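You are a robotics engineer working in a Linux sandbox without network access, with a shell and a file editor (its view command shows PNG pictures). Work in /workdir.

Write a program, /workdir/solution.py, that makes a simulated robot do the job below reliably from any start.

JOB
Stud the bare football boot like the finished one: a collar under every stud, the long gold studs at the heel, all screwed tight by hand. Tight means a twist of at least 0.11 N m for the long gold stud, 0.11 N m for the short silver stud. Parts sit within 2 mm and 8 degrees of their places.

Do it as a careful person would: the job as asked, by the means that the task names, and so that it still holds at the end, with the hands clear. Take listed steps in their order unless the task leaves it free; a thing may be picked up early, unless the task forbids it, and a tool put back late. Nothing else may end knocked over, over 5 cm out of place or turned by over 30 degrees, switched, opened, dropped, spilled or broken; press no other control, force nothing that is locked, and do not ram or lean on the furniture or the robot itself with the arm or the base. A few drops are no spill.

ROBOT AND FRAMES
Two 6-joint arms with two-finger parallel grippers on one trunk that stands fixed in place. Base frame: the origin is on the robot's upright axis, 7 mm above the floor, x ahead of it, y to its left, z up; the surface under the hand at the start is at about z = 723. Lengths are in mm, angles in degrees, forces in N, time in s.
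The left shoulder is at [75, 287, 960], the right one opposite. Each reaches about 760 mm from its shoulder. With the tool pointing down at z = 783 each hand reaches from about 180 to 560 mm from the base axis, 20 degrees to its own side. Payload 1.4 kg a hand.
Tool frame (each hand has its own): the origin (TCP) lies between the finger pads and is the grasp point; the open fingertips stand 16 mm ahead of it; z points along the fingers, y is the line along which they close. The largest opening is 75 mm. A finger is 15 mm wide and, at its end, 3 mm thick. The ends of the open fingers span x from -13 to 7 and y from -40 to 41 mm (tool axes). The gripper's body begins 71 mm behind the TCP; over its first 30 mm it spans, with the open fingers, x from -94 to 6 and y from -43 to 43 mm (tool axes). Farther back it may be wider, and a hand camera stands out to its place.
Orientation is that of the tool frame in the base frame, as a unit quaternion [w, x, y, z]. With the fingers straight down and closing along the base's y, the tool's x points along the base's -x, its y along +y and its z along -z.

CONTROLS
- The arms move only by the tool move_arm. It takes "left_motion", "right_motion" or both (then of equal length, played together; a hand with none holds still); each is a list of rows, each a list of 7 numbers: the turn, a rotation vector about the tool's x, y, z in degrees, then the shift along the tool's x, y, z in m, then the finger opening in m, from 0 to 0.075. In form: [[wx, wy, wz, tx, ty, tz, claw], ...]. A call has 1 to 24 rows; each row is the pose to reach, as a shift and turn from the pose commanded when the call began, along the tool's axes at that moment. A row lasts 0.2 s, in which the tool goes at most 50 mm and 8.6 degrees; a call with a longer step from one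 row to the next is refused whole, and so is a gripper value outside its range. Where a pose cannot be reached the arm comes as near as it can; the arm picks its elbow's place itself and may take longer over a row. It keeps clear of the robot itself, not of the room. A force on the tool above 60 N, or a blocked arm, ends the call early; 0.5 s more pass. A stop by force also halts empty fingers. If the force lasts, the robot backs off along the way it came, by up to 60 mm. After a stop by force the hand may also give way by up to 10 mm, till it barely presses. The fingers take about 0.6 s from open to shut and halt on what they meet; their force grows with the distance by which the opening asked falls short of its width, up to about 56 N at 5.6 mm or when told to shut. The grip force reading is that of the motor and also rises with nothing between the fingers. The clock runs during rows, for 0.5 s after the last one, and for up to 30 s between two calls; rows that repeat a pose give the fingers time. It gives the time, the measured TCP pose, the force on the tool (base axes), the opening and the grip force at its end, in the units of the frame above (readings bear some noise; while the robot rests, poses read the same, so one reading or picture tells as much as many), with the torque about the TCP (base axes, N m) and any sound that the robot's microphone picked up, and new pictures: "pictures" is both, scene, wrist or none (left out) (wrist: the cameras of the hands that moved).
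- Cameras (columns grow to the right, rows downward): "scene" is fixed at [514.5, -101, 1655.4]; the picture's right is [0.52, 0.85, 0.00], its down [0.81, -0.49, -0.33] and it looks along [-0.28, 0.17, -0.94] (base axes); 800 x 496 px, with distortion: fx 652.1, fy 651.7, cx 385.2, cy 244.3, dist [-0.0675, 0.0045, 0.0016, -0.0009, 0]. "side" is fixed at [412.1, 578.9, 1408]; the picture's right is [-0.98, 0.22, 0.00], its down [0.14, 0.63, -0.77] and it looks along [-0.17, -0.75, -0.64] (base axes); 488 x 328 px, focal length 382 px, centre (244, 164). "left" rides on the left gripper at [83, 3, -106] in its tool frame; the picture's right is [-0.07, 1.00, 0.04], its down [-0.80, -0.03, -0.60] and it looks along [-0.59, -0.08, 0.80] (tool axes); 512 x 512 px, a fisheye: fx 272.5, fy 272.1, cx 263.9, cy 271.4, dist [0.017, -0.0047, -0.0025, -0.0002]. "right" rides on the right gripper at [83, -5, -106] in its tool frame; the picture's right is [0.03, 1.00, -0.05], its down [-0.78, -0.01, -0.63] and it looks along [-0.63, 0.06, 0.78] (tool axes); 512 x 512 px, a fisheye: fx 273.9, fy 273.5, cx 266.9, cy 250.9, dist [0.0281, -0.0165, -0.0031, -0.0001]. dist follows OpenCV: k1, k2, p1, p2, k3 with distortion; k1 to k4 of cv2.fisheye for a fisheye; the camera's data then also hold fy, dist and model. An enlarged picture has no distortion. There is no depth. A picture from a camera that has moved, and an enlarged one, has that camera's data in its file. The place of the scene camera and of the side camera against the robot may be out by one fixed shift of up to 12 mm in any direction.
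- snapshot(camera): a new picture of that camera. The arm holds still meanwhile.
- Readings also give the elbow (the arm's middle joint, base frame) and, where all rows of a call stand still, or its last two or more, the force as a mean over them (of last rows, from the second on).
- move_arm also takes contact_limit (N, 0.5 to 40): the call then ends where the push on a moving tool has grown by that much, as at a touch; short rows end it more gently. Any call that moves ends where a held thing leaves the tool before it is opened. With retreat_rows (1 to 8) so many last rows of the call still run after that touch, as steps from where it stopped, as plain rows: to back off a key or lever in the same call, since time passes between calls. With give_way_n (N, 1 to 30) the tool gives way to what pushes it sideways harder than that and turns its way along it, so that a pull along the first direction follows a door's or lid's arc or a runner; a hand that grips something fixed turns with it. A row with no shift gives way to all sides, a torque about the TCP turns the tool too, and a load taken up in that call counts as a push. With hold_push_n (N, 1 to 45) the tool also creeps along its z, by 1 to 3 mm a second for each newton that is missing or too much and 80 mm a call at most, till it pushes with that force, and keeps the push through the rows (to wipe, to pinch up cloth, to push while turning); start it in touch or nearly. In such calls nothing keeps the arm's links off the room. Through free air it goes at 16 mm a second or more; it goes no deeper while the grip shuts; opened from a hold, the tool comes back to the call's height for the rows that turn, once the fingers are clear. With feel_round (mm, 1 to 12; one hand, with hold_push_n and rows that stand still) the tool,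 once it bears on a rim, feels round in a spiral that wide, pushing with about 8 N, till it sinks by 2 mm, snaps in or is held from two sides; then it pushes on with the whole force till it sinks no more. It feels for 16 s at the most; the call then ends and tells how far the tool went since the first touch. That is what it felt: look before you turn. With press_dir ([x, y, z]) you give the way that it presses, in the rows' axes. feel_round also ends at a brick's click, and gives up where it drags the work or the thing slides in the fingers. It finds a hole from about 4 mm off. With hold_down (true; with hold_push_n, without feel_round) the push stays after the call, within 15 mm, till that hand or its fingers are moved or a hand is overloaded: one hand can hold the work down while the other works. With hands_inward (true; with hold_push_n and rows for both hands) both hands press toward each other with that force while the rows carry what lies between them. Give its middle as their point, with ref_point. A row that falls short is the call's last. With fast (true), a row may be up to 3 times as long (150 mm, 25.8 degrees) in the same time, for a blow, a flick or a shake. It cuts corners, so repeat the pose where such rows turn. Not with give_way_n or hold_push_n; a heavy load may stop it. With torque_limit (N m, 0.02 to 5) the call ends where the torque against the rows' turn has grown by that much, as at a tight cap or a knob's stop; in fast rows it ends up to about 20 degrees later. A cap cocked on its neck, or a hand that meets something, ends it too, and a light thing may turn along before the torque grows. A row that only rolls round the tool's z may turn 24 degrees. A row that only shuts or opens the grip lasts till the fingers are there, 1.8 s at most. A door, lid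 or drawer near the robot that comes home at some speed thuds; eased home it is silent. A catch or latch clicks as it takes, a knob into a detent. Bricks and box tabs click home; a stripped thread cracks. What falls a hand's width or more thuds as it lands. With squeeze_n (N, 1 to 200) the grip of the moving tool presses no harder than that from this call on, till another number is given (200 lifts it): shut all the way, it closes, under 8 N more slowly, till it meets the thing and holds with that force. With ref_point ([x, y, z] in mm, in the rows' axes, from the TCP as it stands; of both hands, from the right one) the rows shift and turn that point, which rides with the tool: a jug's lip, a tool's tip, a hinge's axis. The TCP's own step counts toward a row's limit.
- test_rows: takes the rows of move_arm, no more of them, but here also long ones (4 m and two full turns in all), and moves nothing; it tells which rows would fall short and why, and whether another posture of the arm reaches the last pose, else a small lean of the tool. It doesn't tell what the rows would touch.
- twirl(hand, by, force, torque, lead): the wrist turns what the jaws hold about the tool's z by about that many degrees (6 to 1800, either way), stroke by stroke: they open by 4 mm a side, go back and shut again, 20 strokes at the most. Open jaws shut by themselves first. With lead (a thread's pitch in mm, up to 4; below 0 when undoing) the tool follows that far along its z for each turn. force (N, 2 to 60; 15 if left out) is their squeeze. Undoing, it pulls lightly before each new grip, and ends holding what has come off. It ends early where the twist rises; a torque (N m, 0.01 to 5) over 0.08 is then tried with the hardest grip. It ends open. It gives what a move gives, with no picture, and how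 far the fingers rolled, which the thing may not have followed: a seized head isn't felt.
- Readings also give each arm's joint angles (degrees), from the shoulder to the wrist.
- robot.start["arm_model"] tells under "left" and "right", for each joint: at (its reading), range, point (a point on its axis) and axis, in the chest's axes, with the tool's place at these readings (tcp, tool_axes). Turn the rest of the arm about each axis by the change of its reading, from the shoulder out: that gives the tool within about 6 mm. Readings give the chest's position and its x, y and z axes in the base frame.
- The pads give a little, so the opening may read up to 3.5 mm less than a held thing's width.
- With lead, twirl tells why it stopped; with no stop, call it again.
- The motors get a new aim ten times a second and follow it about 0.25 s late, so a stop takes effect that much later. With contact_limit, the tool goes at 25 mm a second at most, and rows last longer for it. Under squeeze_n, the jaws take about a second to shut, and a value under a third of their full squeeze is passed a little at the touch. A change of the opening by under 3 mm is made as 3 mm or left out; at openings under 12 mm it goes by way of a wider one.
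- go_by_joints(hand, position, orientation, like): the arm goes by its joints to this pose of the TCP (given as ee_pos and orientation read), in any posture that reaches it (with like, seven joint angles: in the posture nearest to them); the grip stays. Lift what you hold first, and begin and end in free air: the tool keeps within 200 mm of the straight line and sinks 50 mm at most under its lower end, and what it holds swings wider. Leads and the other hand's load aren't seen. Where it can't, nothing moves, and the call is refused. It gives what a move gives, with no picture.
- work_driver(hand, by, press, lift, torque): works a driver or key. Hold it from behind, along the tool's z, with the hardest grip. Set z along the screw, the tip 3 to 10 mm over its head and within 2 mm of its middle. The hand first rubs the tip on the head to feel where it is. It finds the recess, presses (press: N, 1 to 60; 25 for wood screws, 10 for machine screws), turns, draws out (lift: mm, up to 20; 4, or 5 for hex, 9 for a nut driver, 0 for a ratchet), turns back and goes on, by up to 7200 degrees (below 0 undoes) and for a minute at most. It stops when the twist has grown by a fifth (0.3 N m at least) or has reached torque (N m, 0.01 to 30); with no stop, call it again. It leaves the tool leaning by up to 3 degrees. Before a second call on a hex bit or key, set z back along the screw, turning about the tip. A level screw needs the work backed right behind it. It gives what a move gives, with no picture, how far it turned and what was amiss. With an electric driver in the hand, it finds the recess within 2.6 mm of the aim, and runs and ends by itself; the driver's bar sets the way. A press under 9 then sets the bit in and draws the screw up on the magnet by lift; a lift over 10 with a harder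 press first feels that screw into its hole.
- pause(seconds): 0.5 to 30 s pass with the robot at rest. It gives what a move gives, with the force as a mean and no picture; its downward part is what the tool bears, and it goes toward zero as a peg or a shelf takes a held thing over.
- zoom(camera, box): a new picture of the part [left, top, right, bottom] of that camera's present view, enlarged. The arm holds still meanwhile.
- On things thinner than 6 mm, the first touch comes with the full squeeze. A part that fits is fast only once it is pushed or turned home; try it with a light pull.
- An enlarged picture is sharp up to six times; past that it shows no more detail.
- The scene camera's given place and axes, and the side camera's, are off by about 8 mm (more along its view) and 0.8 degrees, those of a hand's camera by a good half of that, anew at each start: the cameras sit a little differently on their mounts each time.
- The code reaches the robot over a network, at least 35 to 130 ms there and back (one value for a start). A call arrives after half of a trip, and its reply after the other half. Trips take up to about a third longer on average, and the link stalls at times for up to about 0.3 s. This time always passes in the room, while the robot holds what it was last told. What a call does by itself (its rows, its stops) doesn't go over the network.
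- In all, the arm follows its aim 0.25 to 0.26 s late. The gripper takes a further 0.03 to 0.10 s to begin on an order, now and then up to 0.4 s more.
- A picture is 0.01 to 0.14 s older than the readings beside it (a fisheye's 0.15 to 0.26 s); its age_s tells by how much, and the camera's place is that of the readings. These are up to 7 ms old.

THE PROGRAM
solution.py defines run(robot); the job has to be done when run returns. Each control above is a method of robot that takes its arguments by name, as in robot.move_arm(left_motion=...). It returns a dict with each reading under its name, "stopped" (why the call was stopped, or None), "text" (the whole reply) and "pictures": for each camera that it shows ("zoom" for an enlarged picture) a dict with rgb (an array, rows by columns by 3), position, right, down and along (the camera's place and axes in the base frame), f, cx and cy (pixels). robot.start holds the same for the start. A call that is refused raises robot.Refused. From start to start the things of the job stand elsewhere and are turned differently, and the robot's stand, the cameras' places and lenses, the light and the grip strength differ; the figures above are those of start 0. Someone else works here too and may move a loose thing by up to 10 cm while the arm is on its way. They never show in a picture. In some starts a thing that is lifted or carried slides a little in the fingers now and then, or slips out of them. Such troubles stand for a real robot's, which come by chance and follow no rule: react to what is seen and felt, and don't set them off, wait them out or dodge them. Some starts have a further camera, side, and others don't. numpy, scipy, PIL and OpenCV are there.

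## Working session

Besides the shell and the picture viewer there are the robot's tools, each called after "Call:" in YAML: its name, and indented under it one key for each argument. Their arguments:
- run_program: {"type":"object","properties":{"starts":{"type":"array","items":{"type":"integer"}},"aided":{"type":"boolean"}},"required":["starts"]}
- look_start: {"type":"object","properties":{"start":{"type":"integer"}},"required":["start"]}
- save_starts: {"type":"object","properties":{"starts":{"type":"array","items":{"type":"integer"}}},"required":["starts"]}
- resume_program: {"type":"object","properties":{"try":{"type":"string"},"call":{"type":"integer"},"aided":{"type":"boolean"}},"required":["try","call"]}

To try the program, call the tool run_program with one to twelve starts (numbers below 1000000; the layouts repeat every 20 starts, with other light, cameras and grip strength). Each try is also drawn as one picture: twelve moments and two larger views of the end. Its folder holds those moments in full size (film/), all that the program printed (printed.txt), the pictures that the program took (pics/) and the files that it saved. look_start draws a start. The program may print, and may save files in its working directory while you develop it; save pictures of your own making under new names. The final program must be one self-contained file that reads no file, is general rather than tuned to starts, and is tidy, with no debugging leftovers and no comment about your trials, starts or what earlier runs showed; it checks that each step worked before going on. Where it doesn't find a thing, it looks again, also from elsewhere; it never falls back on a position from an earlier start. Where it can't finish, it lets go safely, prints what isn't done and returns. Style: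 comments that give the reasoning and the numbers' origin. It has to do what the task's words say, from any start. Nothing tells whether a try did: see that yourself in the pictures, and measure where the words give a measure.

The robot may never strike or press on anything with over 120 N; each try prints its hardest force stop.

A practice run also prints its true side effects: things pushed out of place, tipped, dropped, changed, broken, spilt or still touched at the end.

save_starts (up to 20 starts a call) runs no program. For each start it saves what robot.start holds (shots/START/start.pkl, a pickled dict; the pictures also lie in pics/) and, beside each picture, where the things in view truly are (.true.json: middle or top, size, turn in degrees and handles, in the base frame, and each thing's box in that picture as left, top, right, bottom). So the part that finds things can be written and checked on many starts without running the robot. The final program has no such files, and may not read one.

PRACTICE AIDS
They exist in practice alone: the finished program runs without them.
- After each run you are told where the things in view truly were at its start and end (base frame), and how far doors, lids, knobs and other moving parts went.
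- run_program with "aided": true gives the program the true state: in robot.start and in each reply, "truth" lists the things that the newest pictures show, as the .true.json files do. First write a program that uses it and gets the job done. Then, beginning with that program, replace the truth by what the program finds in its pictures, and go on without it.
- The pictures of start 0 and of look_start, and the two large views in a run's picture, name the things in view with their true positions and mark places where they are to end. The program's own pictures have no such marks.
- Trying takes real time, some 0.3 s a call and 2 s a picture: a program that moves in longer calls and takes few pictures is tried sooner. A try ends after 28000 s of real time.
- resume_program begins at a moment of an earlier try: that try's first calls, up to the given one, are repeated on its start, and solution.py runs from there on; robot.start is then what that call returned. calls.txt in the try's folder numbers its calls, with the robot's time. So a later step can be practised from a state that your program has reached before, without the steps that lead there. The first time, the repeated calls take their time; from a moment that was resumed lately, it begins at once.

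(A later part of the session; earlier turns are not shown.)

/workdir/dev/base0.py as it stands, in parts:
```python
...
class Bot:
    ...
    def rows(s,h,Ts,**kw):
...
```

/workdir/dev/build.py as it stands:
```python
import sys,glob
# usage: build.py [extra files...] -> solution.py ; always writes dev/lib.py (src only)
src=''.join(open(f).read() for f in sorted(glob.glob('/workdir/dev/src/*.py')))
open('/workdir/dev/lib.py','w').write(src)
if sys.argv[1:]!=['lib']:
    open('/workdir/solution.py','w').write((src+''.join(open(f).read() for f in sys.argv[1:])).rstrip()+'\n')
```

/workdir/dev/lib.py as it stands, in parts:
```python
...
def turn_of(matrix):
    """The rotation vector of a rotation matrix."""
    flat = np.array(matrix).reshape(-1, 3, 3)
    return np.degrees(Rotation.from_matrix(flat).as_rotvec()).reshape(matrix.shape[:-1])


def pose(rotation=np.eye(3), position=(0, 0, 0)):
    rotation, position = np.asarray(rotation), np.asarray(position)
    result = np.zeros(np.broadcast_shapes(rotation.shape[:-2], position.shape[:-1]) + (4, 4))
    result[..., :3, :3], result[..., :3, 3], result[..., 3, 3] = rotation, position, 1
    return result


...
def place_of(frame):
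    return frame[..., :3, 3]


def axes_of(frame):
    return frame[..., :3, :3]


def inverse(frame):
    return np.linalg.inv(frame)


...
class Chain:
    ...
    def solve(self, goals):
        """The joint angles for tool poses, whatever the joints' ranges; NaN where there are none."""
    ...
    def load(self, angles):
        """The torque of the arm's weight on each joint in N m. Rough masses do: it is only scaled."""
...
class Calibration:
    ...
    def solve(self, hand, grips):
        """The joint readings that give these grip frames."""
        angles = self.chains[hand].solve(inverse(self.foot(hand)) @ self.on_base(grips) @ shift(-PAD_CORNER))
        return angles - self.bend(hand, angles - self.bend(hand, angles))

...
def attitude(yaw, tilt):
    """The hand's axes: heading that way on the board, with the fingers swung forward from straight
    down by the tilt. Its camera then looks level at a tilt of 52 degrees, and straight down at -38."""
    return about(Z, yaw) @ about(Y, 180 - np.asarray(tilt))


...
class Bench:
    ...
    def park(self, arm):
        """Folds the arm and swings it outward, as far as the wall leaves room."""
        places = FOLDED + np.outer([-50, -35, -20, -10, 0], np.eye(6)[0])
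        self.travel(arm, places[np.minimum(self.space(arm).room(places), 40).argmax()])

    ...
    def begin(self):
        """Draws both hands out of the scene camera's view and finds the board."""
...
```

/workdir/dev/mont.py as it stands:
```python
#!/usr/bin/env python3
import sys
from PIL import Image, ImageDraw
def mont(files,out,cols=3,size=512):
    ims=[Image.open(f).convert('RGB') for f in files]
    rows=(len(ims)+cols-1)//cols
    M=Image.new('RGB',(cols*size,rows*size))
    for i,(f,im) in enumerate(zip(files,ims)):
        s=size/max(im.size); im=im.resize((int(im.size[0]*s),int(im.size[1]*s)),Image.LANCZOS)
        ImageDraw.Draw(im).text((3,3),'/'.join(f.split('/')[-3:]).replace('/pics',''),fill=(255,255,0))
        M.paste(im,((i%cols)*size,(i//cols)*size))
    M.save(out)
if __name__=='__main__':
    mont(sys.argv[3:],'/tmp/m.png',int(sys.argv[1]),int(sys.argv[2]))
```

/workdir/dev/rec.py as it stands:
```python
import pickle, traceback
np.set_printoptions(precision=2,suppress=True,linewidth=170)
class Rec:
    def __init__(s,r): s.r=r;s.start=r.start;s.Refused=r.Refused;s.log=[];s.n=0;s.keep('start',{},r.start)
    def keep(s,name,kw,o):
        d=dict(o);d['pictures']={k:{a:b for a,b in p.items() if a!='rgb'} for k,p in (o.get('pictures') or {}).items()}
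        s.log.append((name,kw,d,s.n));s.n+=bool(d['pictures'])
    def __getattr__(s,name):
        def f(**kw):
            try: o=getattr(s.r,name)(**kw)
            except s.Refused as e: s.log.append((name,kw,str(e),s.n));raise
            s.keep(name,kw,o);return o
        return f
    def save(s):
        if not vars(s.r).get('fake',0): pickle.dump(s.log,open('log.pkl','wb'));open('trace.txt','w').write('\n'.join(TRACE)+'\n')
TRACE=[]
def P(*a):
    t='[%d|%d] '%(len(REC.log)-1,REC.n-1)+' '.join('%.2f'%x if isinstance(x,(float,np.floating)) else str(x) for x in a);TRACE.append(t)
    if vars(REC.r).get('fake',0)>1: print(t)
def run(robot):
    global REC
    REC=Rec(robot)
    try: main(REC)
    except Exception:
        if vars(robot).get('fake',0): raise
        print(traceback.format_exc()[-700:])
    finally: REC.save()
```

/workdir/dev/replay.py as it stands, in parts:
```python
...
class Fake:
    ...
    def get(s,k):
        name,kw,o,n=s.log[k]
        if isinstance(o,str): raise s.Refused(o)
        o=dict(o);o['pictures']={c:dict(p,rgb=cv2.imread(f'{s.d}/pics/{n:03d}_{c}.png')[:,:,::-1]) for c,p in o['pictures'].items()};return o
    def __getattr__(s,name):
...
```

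View /tmp/m.png

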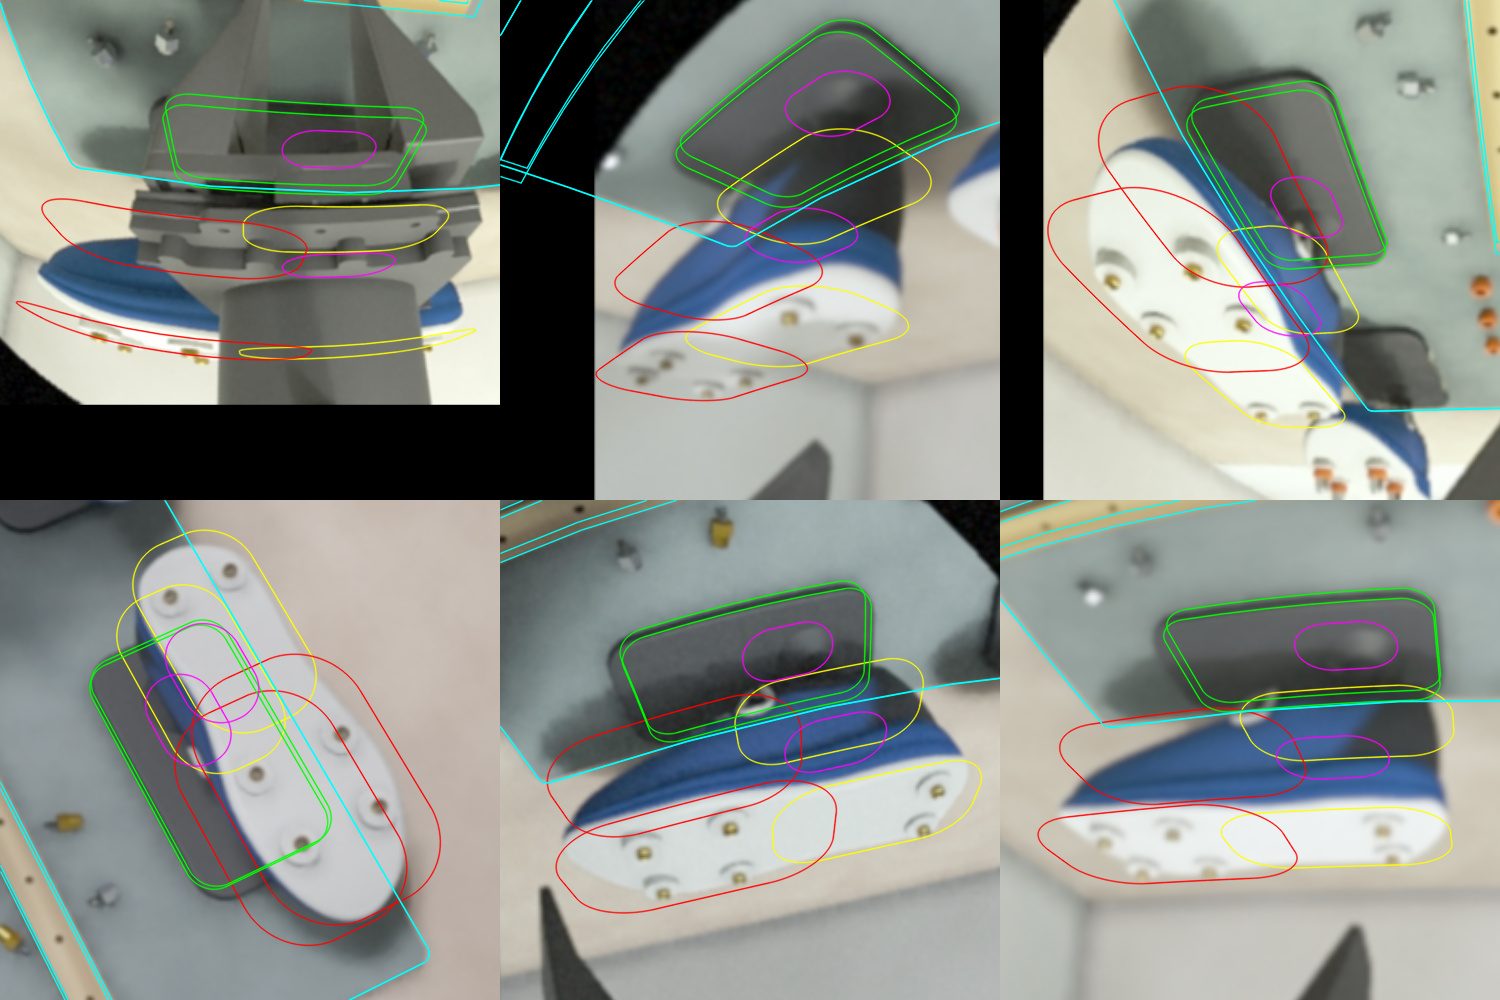

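```bash
cd /workdir; sed -i "s/{n:03d}_{c}/{k:03d}_{c}/" dev/replay.py; sed -i "s/t='\[%d|%d\] '%(len(REC.log)-1,REC.n-1)/t='[%d] '%(len(REC.log)-1)/" dev/rec.py; cat > dev/e7.py <<'E'
def main(robot):
    b=Bench(robot);b.begin();arm=b.arms['right'];b.park(b.arms['left']);rng=b.random;out=[]
    while len(out)<260:
        y=rng.uniform(-480,250);z=rng.uniform(735,1000);R=attitude(np.degrees(np.arctan2(y+300,300))+rng.uniform(-105,105),rng.uniform(-40,65))
        T=pose(R,np.c_[np.arange(420,130,-13.),np.full(23,y),np.full(23,z)]);q=arm.chain.solve(T);ok=((q>arm.chain.low+2)&(q<arm.chain.high-2)).all(1)
        T=T[ok]
        if len(T)<8: continue
        D=inverse(arm.aim)@T;rows=np.c_[turn_of(axes_of(D)),place_of(D)/1000,np.full(len(D),.03)]
        r=robot.test_rows(right_motion=rows.tolist());out.append((T,q[ok],r['text']))
    pickle.dump(out,open('keep.pkl','wb'))
E
python3 dev/build.py dev/rec.py dev/e7.py; dev/py dev/mont.py 3 450 runs/009_start2/pics/0{34_right,35_zoom,46_zoom,83_right,84_zoom,89_zoom}.png
```

```text
Traceback (most recent call last):
  File "/workdir/dev/mont.py", line 14, in <module>
    mont(sys.argv[3:],'/tmp/m.png',int(sys.argv[1]),int(sys.argv[2]))
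    ~~~~^^^^^^^^^^^^^^^^^^^^^^^^^^^^^^^^^^^^^^^^^^^^^^^^^^^^^^^^^^^^^
  File "/workdir/dev/mont.py", line 5, in mont
    ims=[Image.open(f).convert('RGB') for f in files]
         ~~~~~~~~~~^^^
FileNotFoundError: [Errno 2] No such file or directory: 'runs/009_start2/pics/035_zoom.png'
```

Call:
run_program:
  starts: [2]
  aided: true

```text
start 2: the program ran to its end; ended at 40 s after 266 calls; force stops 0; side effects: none; picture: runs/010_start2/film.png
truly, at the start (base frame, mm): stud collar middle [321.0, 116.0, 746.0], turned -101.0 degrees; stud collar middle [310.0, 63.0, 746.0], turned -101.0 degrees; stud collar middle [299.0, 11.0, 746.0], turned -101.0 degrees; stud collar middle [373.0, 105.0, 746.0], turned -101.0 degrees; stud collar middle [363.0, 53.0, 746.0], turned -101.0 degrees; stud collar middle [352.0, 0.0, 746.0], turned -101.0 degrees; long gold stud middle [261.0, -97.0, 741.0], turned 56.0 degrees; long gold stud middle [340.0, -226.0, 741.0], turned -31.0 degrees; short silver stud middle [278.0, -26.0, 741.0], turned -114.0 degrees; short silver stud middle [289.0, -153.0, 750.0], turned -101.0 degrees; short silver stud middle [226.0, -218.0, 741.0], turned 53.0 degrees; short silver stud middle [226.0, -269.0, 741.0], turned -100.0 degrees; bare football boot middle [443.0, -182.0, 813.0], turned -101.0 degrees; finished football boot middle [503.0, 119.0, 824.0], turned -101.0 degrees; boot work board middle [400.0, -24.0, 737.0], turned -101.0 degrees
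truly, at the end (base frame, mm): stud collar middle [321.0, 116.0, 746.0], turned -101.0 degrees; stud collar middle [310.0, 63.0, 746.0], turned -101.0 degrees; stud collar middle [299.0, 11.0, 746.0], turned -101.0 degrees; stud collar middle [373.0, 105.0, 746.0], turned -101.0 degrees; stud collar middle [363.0, 53.0, 746.0], turned -101.0 degrees; stud collar middle [352.0, 0.0, 746.0], turned -101.0 degrees; long gold stud middle [261.0, -97.0, 741.0], turned 56.0 degrees; long gold stud middle [340.0, -226.0, 741.0], turned -31.0 degrees; short silver stud middle [278.0, -26.0, 741.0], turned -114.0 degrees; short silver stud middle [289.0, -153.0, 750.0], turned -101.0 degrees; short silver stud middle [226.0, -218.0, 741.0], turned 53.0 degrees; short silver stud middle [226.0, -269.0, 741.0], turned -100.0 degrees; bare football boot middle [443.0, -182.0, 813.0], turned -101.0 degrees; boot work board middle [400.0, -24.0, 737.0], turned -101.0 degrees
```

```bash
cd /workdir; cat > /tmp/t.py <<'E'
from replay import *
O=pickle.load(open('runs/010_start2/keep.pkl','rb'))
for o in O[:5]: print(len(o[0]),o[2][:420])
E
dev/py /tmp/t.py
```

```text
23 right hand would fall short: row 18, 19, 20, 21, 22, 23 (row 18: the arm would meet the robot's body; short by 8.0 mm and 0.0 degrees; no clear posture reaches the last pose from here)
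23 every row is in reach
10 every row is in reach
23 right hand would fall short: row 18, 19, 20, 21, 22, 23 (row 18: the arm would meet the robot's body; short by 8.0 mm and 0.0 degrees; no clear posture reaches the last pose from here)
20 every row is in reach
```

View /tmp/m.png

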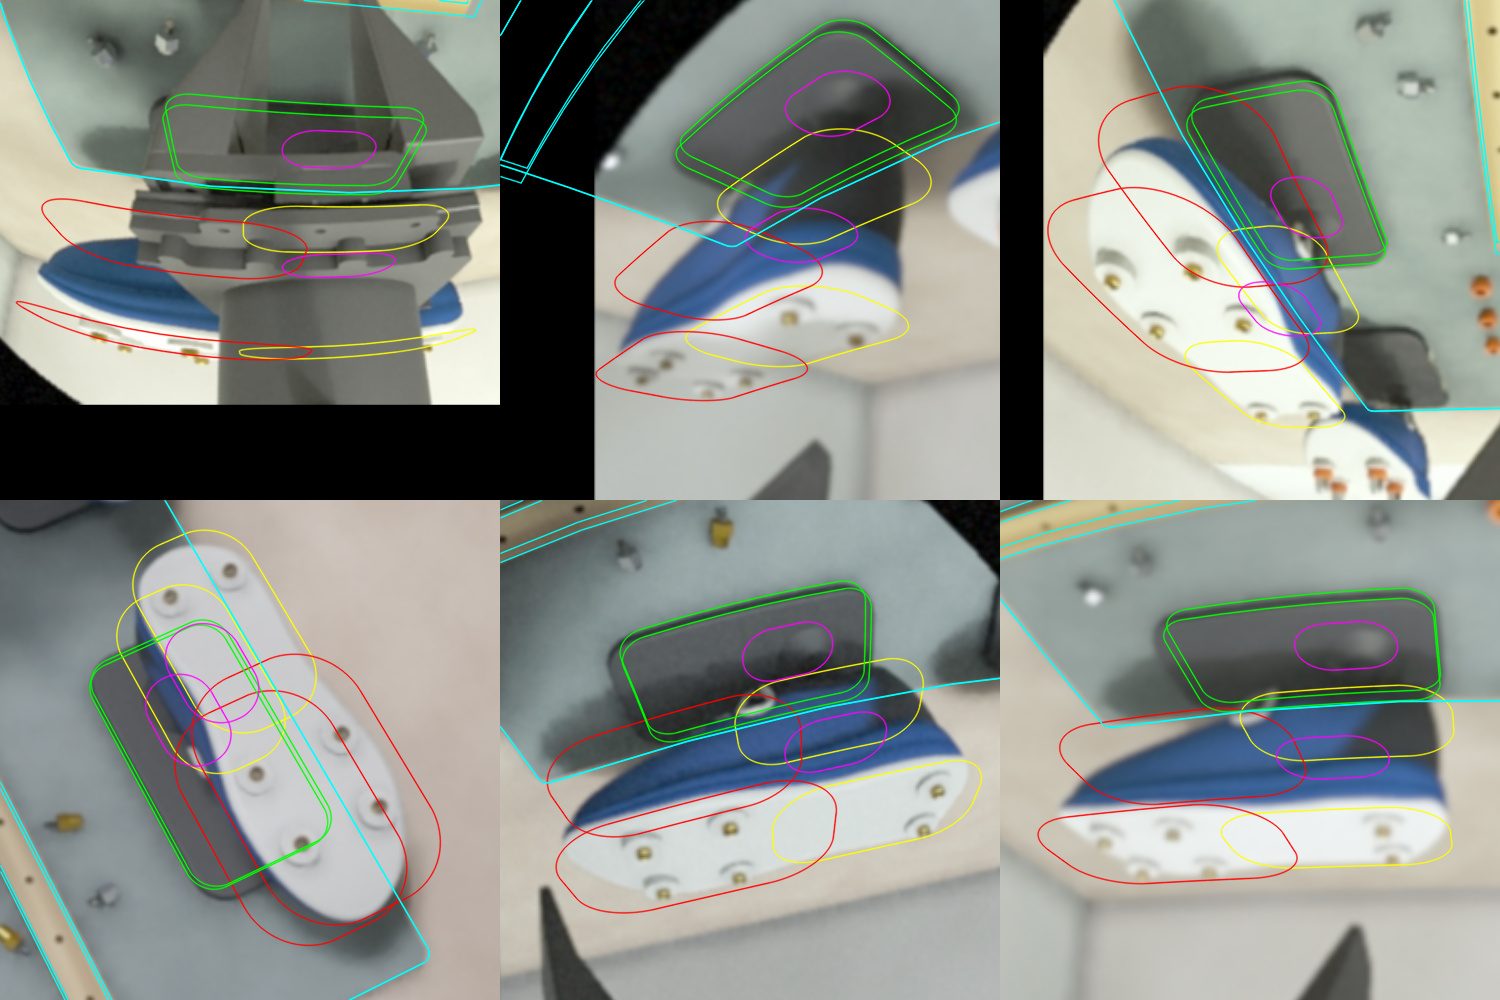

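```bash
cd /workdir && ls && ls dev dev/src runs && wc -l dev/src/*.py
```

```text
dev
pics
runs
shots
solution.py
start0
dev:
ba.py
base0.py
build.py
cal.py
e1.py
e2.py
e3.py
e4.py
e5.py
e6.py
e7.py
g.py
kin.py
lib.py
mont.py
py
rec.py
replay.py
src
t1.py
t2.py
t3.py
t4.py
u2.py
util.py
vis0.py

dev/src:
10_maths.py
20_shapes.py
30_pictures.py
40_chain.py
45_calibration.py
50_arm.py
60_space.py
70_bench.py

runs:
002_start0
003_start0
004_start0
005_start0
006_start0
006_start10
006_start16
006_start2
007_start0
007_start2
007_start9
008_start2
009_start2
010_start2
  103 dev/src/10_maths.py
  111 dev/src/20_shapes.py
  181 dev/src/30_pictures.py
   64 dev/src/40_chain.py
  159 dev/src/45_calibration.py
  204 dev/src/50_arm.py
  165 dev/src/60_space.py
  177 dev/src/70_bench.py
 1164 total
```

```bash
cd /workdir && cat dev/src/10_maths.py dev/src/20_shapes.py dev/src/30_pictures.py
```

```text
import itertools

import cv2
import numpy as np
from scipy.spatial import ConvexHull
from scipy.spatial.transform import Rotation

# ---------------------------------------------------------------------------------------------
# Poses. Lengths are mm and angles degrees; every function also takes arrays of its arguments.
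# ---------------------------------------------------------------------------------------------

X, Y, Z = np.eye(3)


def norm(vectors):
    return np.linalg.norm(vectors, axis=-1)


def unit(vectors):
    return vectors / (norm(vectors)[..., None] + 1e-12)


def turn(vector):
    """The rotation matrix of a rotation vector."""
    vector = np.array(vector, float)
    return Rotation.from_rotvec(np.radians(vector).reshape(-1, 3)).as_matrix().reshape(vector.shape + (3,))


def about(axis, angle):
    return turn(np.multiply.outer(angle, axis))


def turn_of(matrix):
    """The rotation vector of a rotation matrix."""
    flat = np.array(matrix).reshape(-1, 3, 3)
    return np.degrees(Rotation.from_matrix(flat).as_rotvec()).reshape(matrix.shape[:-1])


def pose(rotation=np.eye(3), position=(0, 0, 0)):
    rotation, position = np.asarray(rotation), np.asarray(position)
    result = np.zeros(np.broadcast_shapes(rotation.shape[:-2], position.shape[:-1]) + (4, 4))
    result[..., :3, :3], result[..., :3, 3], result[..., 3, 3] = rotation, position, 1
    return result


def shift(vector):
    return pose(position=vector)


def place_of(frame):
    return frame[..., :3, 3]


def axes_of(frame):
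    return frame[..., :3, :3]


def inverse(frame):
    return np.linalg.inv(frame)


def carry(frame, points):
    """Points given in the frame, in the axes that the frame itself is given in."""
    points = np.asarray(points, float)
    origin = place_of(frame) if points.ndim == 1 else place_of(frame)[..., None, :]
    return points @ axes_of(frame).swapaxes(-1, -2) + origin


def nudge(frame, step):
    """The frame shifted by step[:3] and turned about its own origin by step[3:]."""
    step = np.asarray(step, float)
    return pose(turn(step[..., 3:]) @ axes_of(frame), place_of(frame) + step[..., :3])


def step_between(frame, goal):
    """The step with which nudge takes the frame to the goal."""
    rotation = turn_of(axes_of(goal) @ axes_of(frame).swapaxes(-1, -2))
    return np.concatenate([place_of(goal) - place_of(frame), rotation], axis=-1)


def refine(misfit, prior, spread, start=None, rounds=4):
    """Robust least squares with a Gaussian prior: gives the best values and their covariance.

    misfit maps rows of values to rows of errors in standard deviations. Errors far beyond the
    usual ones count less and less, so that a wrong match does not drag the answer along.
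    """
    values = np.array(prior if start is None else start, float)
    stiffness = np.linalg.inv(spread)
    probes = np.vstack([np.zeros(len(values)), 1e-4 * np.eye(len(values))])
    for _ in range(rounds):
        errors = misfit(values + probes)
        slope, error = (errors[1:] - errors[0]).T / 1e-4, errors[0]
        step = np.zeros(len(values))
        for _ in range(4):
            left = error + slope @ step
            weight = 1 / (1 + (left / max(2.0, 2 * np.median(np.abs(left)))) ** 2)
            normal = stiffness + slope.T @ (slope * weight[:, None])
            step = -np.linalg.solve(normal, stiffness @ (values - prior) + slope.T @ (weight * error))
        values += step
    spread = np.linalg.inv(normal)
    return values, (spread + spread.T) / 2


# ---------------------------------------------------------------------------------------------
# The work as a model. The board's frame has its origin in the middle of the board's top, X away
# from the robot and Y to its left. All things share one size factor, which is measured anew
# each time; lengths in this frame are those of a board 620 mm long. The figures come from
# photogrammetry with the hand cameras.
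# ---------------------------------------------------------------------------------------------


class Solid:
    """A convex body: its faces hide things, and its edges are what a picture shows of it."""

    def __init__(self, corners):
        hull = ConvexHull(corners)
        face, corner = np.nonzero(hull.neighbors > np.arange(len(hull.neighbors))[:, None])
        sides = hull.equations[np.c_[face, hull.neighbors[face, corner]]]
        flatness = (sides[:, 0, :3] * sides[:, 1, :3]).sum(1)
        real = flatness < 0.99999
        self.ends = hull.points[hull.simplices[face[:, None], (corner[:, None] + [1, 2]) % 3]][real]
        self.sides, self.sharp = sides[real], flatness[real] < 0.6
        self.planes = np.unique(hull.equations.round(5), axis=0)

    def edges(self, eye, count, creases):
        """Evenly spread points on the edges that the eye sees, and the way outward across them."""
        facing = self.sides @ np.r_[eye, 1] > 0
        seen = (facing[:, 0] != facing[:, 1]) | (facing.all(1) & self.sharp & creases)
        start, along = self.ends[seen, 0], self.ends[seen, 1] - self.ends[seen, 0]
        across = np.cross(along, unit(start - eye))
        across[(across * self.sides[seen, :, :3].sum(1)).sum(1) < 0] *= -1
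        marks = np.r_[0, np.cumsum(norm(across))]
        spots = (np.arange(count) + 0.5) * marks[-1] / count
        edge = np.searchsorted(marks, spots) - 1
        share = (spots - marks[edge]) / norm(across[edge])
        return start[edge] + share[:, None] * along[edge], unit(across[edge])

    def hides(self, eye, points, grown):
        """Which points' lines of sight pass through the body, once it has grown by so much."""
        near = points @ self.planes[:, :3].T + self.planes[:, 3] - grown
        rise = self.planes @ np.r_[eye, 1] - grown - near + 1e-12
        enter = np.where(rise < 0, -near / rise, 0).max(1)
        leave = np.where(rise > 0, -near / rise, 1).min(1)
        return np.maximum(enter, 0) < leave


def lathe(profile, sides=32):
    """A turned body about z from (radius, height) pairs; with six sides, a corner lies along x."""
    spokes = about(Z, np.arange(sides) * 360 / sides) @ X
    return Solid(np.vstack([radius * spokes + height * Z for radius, height in profile]))


def block(xs, ys, zs):
    return Solid(np.array(list(itertools.product(xs, ys, zs)), float))


class Shape:
    """Solids that make one thing. Its tone weighs red, green and blue so that it stands out
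    bright; bare metal mirrors its surroundings and has none, but shows its creases."""

    def __init__(self, name, solids, tone=None, dots=32):
        self.name, self.solids, self.tone, self.dots = name, solids, tone, dots
        corners = np.vstack([solid.ends[:, 0] for solid in solids])
        self.bottom, self.top = corners[:, 2].min(), corners[:, 2].max()
        self.middle = (corners.min(0) + corners.max(0)) / 2


ORANGE, BRASS, DARK = np.float32([[1, -1.2, 0], [0.75, 0, -1], [-0.4, -0.4, -0.2]])
HEX_FLATS, HEX_CORNERS, HEX_LENGTH, THREAD_LENGTH = 12.2, 14.08, 7.7, 8.5


def stud_shape(name, height):
    """A stud stands along z; its origin lies in the face of the hexagon that meets the collar."""
    return Shape(name, [lathe([(HEX_CORNERS / 2, 0), (HEX_CORNERS / 2, HEX_LENGTH)], 6),
                        lathe([(5.9, HEX_LENGTH), (4.9, height - 1.2), (4.5, height - 0.35), (3.7, height)]),
                        lathe([(2.45, -THREAD_LENGTH), (2.45, 0)])])


def finger_shapes(side):
    """A whole finger, and the outline of its tip with the rubber pad, about the pad's corner."""
    def solid(rows):
        return Solid(np.array([(x, side * y, z) for xs, ys, z in rows for x in xs for y in ys], float))

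    whole = solid([((0, -13.5), (0, 3.2), 0.5), ((11, -59), (0, 12), -55)])
    pad = solid([((0, -13.5), (0.1, 2), 0), ((1.5, -30.5), (0, 2), -20)])
    back = solid([((0, -13.5), (1.5, 2.5), 0.9), ((0, -13.5), (1.05, 3.0), 0), ((2.5, -13.5), (1.05, 5.4), -20)])
    return Shape("finger", [whole]), Shape("fingertip", [pad, back], DARK, 200)


GOLD, SILVER = stud_shape("long gold stud", 17.1), stud_shape("short silver stud", 12.1)
COLLAR = Shape("collar", [lathe([(9.2, 0), (9.2, 4.0), (8.0, 8.85)])], ORANGE)
BUSH = Shape("bush", [lathe([(4.7, 0), (4.7, 3.5), (4.0, 4.1)])], BRASS)
RACK_HOLE = Shape("hole", [lathe([(2.8, -0.01), (2.8, 0)])], DARK, 16)
FINGERS = {side: finger_shapes(side) for side in (1, -1)}

TABLE_Z = -8.7
SOCKETS = np.array([[72.9 + side * half, y, 149.1] for side in (1, -1)
                    for half, y in ((20.85, -52.0), (29.1, -173.8), (26.2, -221.95))])
FINISHED_SOCKETS = SOCKETS + 305.0 * Y
PEGS = np.array([[x, 14.3 + 53.2 * k, 6.0] for x in (-104.55, -51.35) for k in range(3)])
RACK_HOLES = np.array([[-82.5, -58.3 - 44.5 * k, 12.0] for k in range(6)])


class Thing:
    """A shape at a pose in the board's frame."""

    def __init__(self, shape, frame):
        self.shape, self.frame = shape, frame

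    @property
    def middle(self):
        return carry(self.frame, self.shape.middle)


# ---------------------------------------------------------------------------------------------
# Pictures: finding the model's edges in them
# ---------------------------------------------------------------------------------------------


class Picture:
    """A picture with its lens. Whoever takes it sets its frame (the camera in the board's frame)
    and its screens (things that may hide others)."""

    def __init__(self, data):
        self.rgb = cv2.GaussianBlur(np.float32(data["rgb"]), (0, 0), 0.7)
        self.size = np.array(self.rgb.shape[1::-1])
        self.focal = np.array([data["f"], data.get("fy", data["f"])])
        self.centre = np.array([data["cx"], data["cy"]]) - 0.5  # the data count from a pixel's corner
        self.model, self.dist = data.get("model"), np.array(data.get("dist", np.zeros(5)), float)
        axes = np.array([data["right"], data["down"], data["along"]]).T
        self.reported = pose(turn(turn_of(axes)), data["position"])
        self.frame, self.screens = self.reported, []

    def pixels(self, points, frame=None):
        """Where points show, by OpenCV's lens models."""
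        local = carry(inverse(self.frame if frame is None else frame), points)
        flat, depth, k = local[..., :2], local[..., 2:], self.dist
        if self.model == "fisheye":
            angle = np.arctan2(norm(flat)[..., None], depth)
            flat = unit(flat) * angle * np.polyval([k[3], k[2], k[1], k[0], 1], angle ** 2)
        else:
            flat = flat / np.maximum(depth, 1)
            square = (flat ** 2).sum(-1, keepdims=True)
            radial = np.polyval([k[4], k[1], k[0], 1], square)
            flat = flat * (radial + 2 * (flat @ k[[3, 2]])[..., None]) + square * k[[3, 2]]
        return flat * self.focal + self.centre

    def rays(self, pixels):
        """The directions in which pixels look."""
        matrix = np.diag([*self.focal, 1])
        matrix[:2, 2] = self.centre
        undistort = cv2.fisheye.undistortPoints if self.model == "fisheye" else cv2.undistortPoints
        flat = undistort(np.array(pixels, float).reshape(-1, 1, 2), matrix, self.dist)[:, 0]
        return unit(np.c_[flat, np.ones(len(flat))]) @ axes_of(self.frame).T

    def grain(self, point):
        """Pixels to the millimetre at a point."""
        return self.focal[0] / norm(point - place_of(self.frame))

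    def shows(self, points):
        pixels = self.pixels(points)
        shown = ((pixels > 4) & (pixels < self.size - 5)).all(1)
        for screen in self.screens:
            back = inverse(screen.frame)
            for solid in screen.shape.solids:
                shown &= ~solid.hides(carry(back, place_of(self.frame)), carry(back, points), 0.5)
        return shown

    def colours(self, pixels):
        flat = np.float32(pixels).reshape(-1, pixels.shape[-2], 2)
        found = cv2.remap(self.rgb, flat, None, cv2.INTER_LINEAR, borderMode=cv2.BORDER_REPLICATE)
        return found.reshape(pixels.shape[:-1] + (3,))

    def outline(self, thing, density=1):
        """The thing's visible edges: points in its own frame, their pixels and the normals there."""
        shape, eye = thing.shape, carry(inverse(thing.frame), place_of(self.frame))
        edges = [solid.edges(eye, shape.dots * density, shape.tone is None) for solid in shape.solids]
        points, across = map(np.vstack, zip(*edges))
        keep = self.shows(carry(thing.frame, points))
        for solid in shape.solids:
            keep &= ~solid.hides(eye, points, -0.05)
        points, across = points[keep], across[keep]
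        pixels = self.pixels(carry(thing.frame, points))
        along = self.pixels(carry(thing.frame, points + 0.01 * np.cross(across, unit(points - eye)))) - pixels
        return points, pixels, unit(np.c_[-along[:, 1], along[:, 0]])

    def edge_offsets(self, pixels, normals, reach, tone):
        """How far along each normal the best edge lies, to a fraction of a pixel; NaN for none."""
        steps = np.arange(-reach - 2, reach + 2.01, 0.25)
        profile = self.colours(pixels[:, None] + normals[:, None] * steps[:, None])
        fall, steps = profile[:, :-8] - profile[:, 8:], steps[4:-4]
        fall = norm(fall) if tone is None else fall @ tone
        peak = (fall / (1 + (steps / reach) ** 2)).argmax(1)
        height = fall[np.arange(len(peak)), peak]
        weight = np.maximum(fall - 0.6 * height[:, None], 1e-9) * (np.abs(steps - steps[peak, None]) < 2.5)
        found = (height > 4) & (np.abs(steps[peak]) < reach + 0.5)  # grain makes steps of 3 grey levels
        return np.where(found, weight @ steps / weight.sum(1), np.nan)

    def best_match(self, things, radius):
        """Slides the outlines of the things (one thing, in several poses) over the picture by up
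        to radius mm. Gives the share of the best outline that lies on edges, its thing and its shift."""
        outlines = [(thing, *self.outline(thing)[1:]) for thing in things]
        outlines = [outline for outline in outlines if len(outline[1]) >= 10]
        if not outlines:
            return 0.0, things[0], np.zeros(2)
        pixels, tone = np.vstack([outline[1] for outline in outlines]), things[0].shape.tone
        zoom = min(2.0, 48 / np.ptp(pixels, axis=0).max())  # coarse enough to forgive a pose 5 degrees out
        span = int(radius * self.grain(things[0].middle) * zoom) + 1
        corner = np.floor(pixels.min(0) - (span + 3) / zoom)
        size = (pixels.max(0) + (span + 3) / zoom - corner).astype(int) + 2
        patch = cv2.warpAffine(self.rgb, np.c_[np.eye(2), -corner], tuple(size), borderMode=cv2.BORDER_REPLICATE)
        patch = cv2.GaussianBlur(cv2.resize(patch, None, fx=zoom, fy=zoom, interpolation=cv2.INTER_AREA), (0, 0), 0.6)
        down, right = np.gradient(patch if tone is None else (patch @ tone)[..., None], axis=(0, 1))
        strength = np.hypot(norm(down), norm(right))
        scale = cv2.dilate(strength, np.ones((3, 3))) + 2
        maps = []
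        for cos, sin, _ in about(Z, np.arange(16) * 22.5) @ X:
            fall = -cos * right - sin * down
            agreement = (norm(fall) if tone is None else fall[..., 0]) - norm(cos * down - sin * right)
            maps.append(np.maximum(agreement, 0) / scale)
        windows = np.lib.stride_tricks.sliding_window_view(np.float32(maps), (2 * span + 1,) * 2, axis=(1, 2))
        best = (0.0, things[0], np.zeros(2))
        for thing, pixels, normals in outlines:
            columns, rows = np.rint((pixels - corner + 0.5) * zoom - 0.5 - span).astype(int).T
            ways = np.rint(np.degrees(np.arctan2(normals[:, 1], normals[:, 0])) / 22.5).astype(int) % 16
            scores = windows[ways, rows, columns].mean(0)
            if scores.max() > best[0]:
                row, column = np.unravel_index(scores.argmax(), scores.shape)
                best = (float(scores.max()), thing, (np.array([column, row]) - span) / zoom)
        return best

    def sight(self, thing, radius):
        """The pixel of a thing's middle, from its whole outline; None if it is not seen within radius mm."""
        _, pixels, normals = self.outline(thing)
        if len(pixels) < 15 or np.ptp(pixels, axis=0).min() < 2.5:
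            return None
        moved = self.best_match([thing], radius)[2]
        reach = max(1.5, np.ptp(pixels, axis=0).max() / 30)
        offsets = self.edge_offsets(pixels + moved, normals, reach, thing.shape.tone)
        found = np.isfinite(offsets)
        if found.mean() < 0.6:
            return None
        slopes = np.c_[normals, np.ones(len(normals))][found] * 6 / reach  # a shift, and a swelling by blur
        offsets = offsets[found] * 6 / reach
        fit, spread = refine(lambda rows: rows @ slopes.T - offsets, np.zeros(3),
                             np.diag([4, 4, 0.1]) * reach ** 2, rounds=2)
        if (np.abs(slopes @ fit - offsets) < 2.5).sum() < 0.6 * len(pixels) or np.trace(spread) > (reach / 6) ** 2:
            return None
        return self.pixels(thing.middle) + moved + fit[:2]

    def slid(self, thing, moved, plane):
        """The thing shifted within a plane (given by its normal) so that its image moves so far."""
        eye, ray = place_of(self.frame), self.rays(self.pixels(thing.middle) + moved)[0]
        goal = eye + ray * ((thing.middle - eye) @ plane) / (ray @ plane)
        return Thing(thing.shape, shift(goal - thing.middle) @ thing.frame)

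    def orange_spots(self):
        """The middles of the orange patches. Gold and wood have under 1.5 times as much red as green."""
        red, green, blue = np.moveaxis(self.rgb, 2, 0)
        mask = (red + 5 > 1.5 * (green + 5)) & (red > 1.9 * blue) & (red > 45)
        mask = cv2.morphologyEx(np.uint8(mask), cv2.MORPH_CLOSE, np.ones((3, 3)))
        _, _, stats, middles = cv2.connectedComponentsWithStats(mask)
        return middles[1:][stats[1:, cv2.CC_STAT_AREA] > 12]


def fit_pose(pictures, thing, doubt, reaches=(1.0, 0.6, 0.3, 0.2)):
    """Pulls a thing's outline onto the edges in the pictures.

    doubt holds the standard deviations of its pose, as a shift along and a turn about its own axes.
    Gives the thing as fitted and the share of its outline that was found.
    """
    values, share = np.zeros(6), 0.0
    for reach in reaches:
        matches, dots = [], 0
        for picture in pictures:
            points, pixels, normals = picture.outline(Thing(thing.shape, thing.frame @ nudge(pose(), values)), 3)
            if len(points):
                grain, dots = picture.grain(thing.middle), dots + len(points)
                offsets = picture.edge_offsets(pixels, normals, max(1.2, reach * grain), thing.shape.tone)
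                found = np.isfinite(offsets)
                edges = pixels + normals * offsets[:, None]
                matches.append((picture, points[found], edges[found], normals[found] / max(0.4, reach * grain / 3)))
        if sum(len(match[1]) for match in matches) < 15:
            return thing, 0.0

        def misfit(rows):
            frames = thing.frame @ nudge(pose(), rows)
            return np.hstack([((picture.pixels(carry(frames, points)) - edges) * normals).sum(-1)
                              for picture, points, edges, normals in matches])

        values = refine(misfit, np.zeros(6), np.diag(np.square(doubt, dtype=float)), values, rounds=2)[0]
        share = (np.abs(misfit(values[None])) < 2).sum() / dots
    return Thing(thing.shape, thing.frame @ nudge(pose(), values)), share
```

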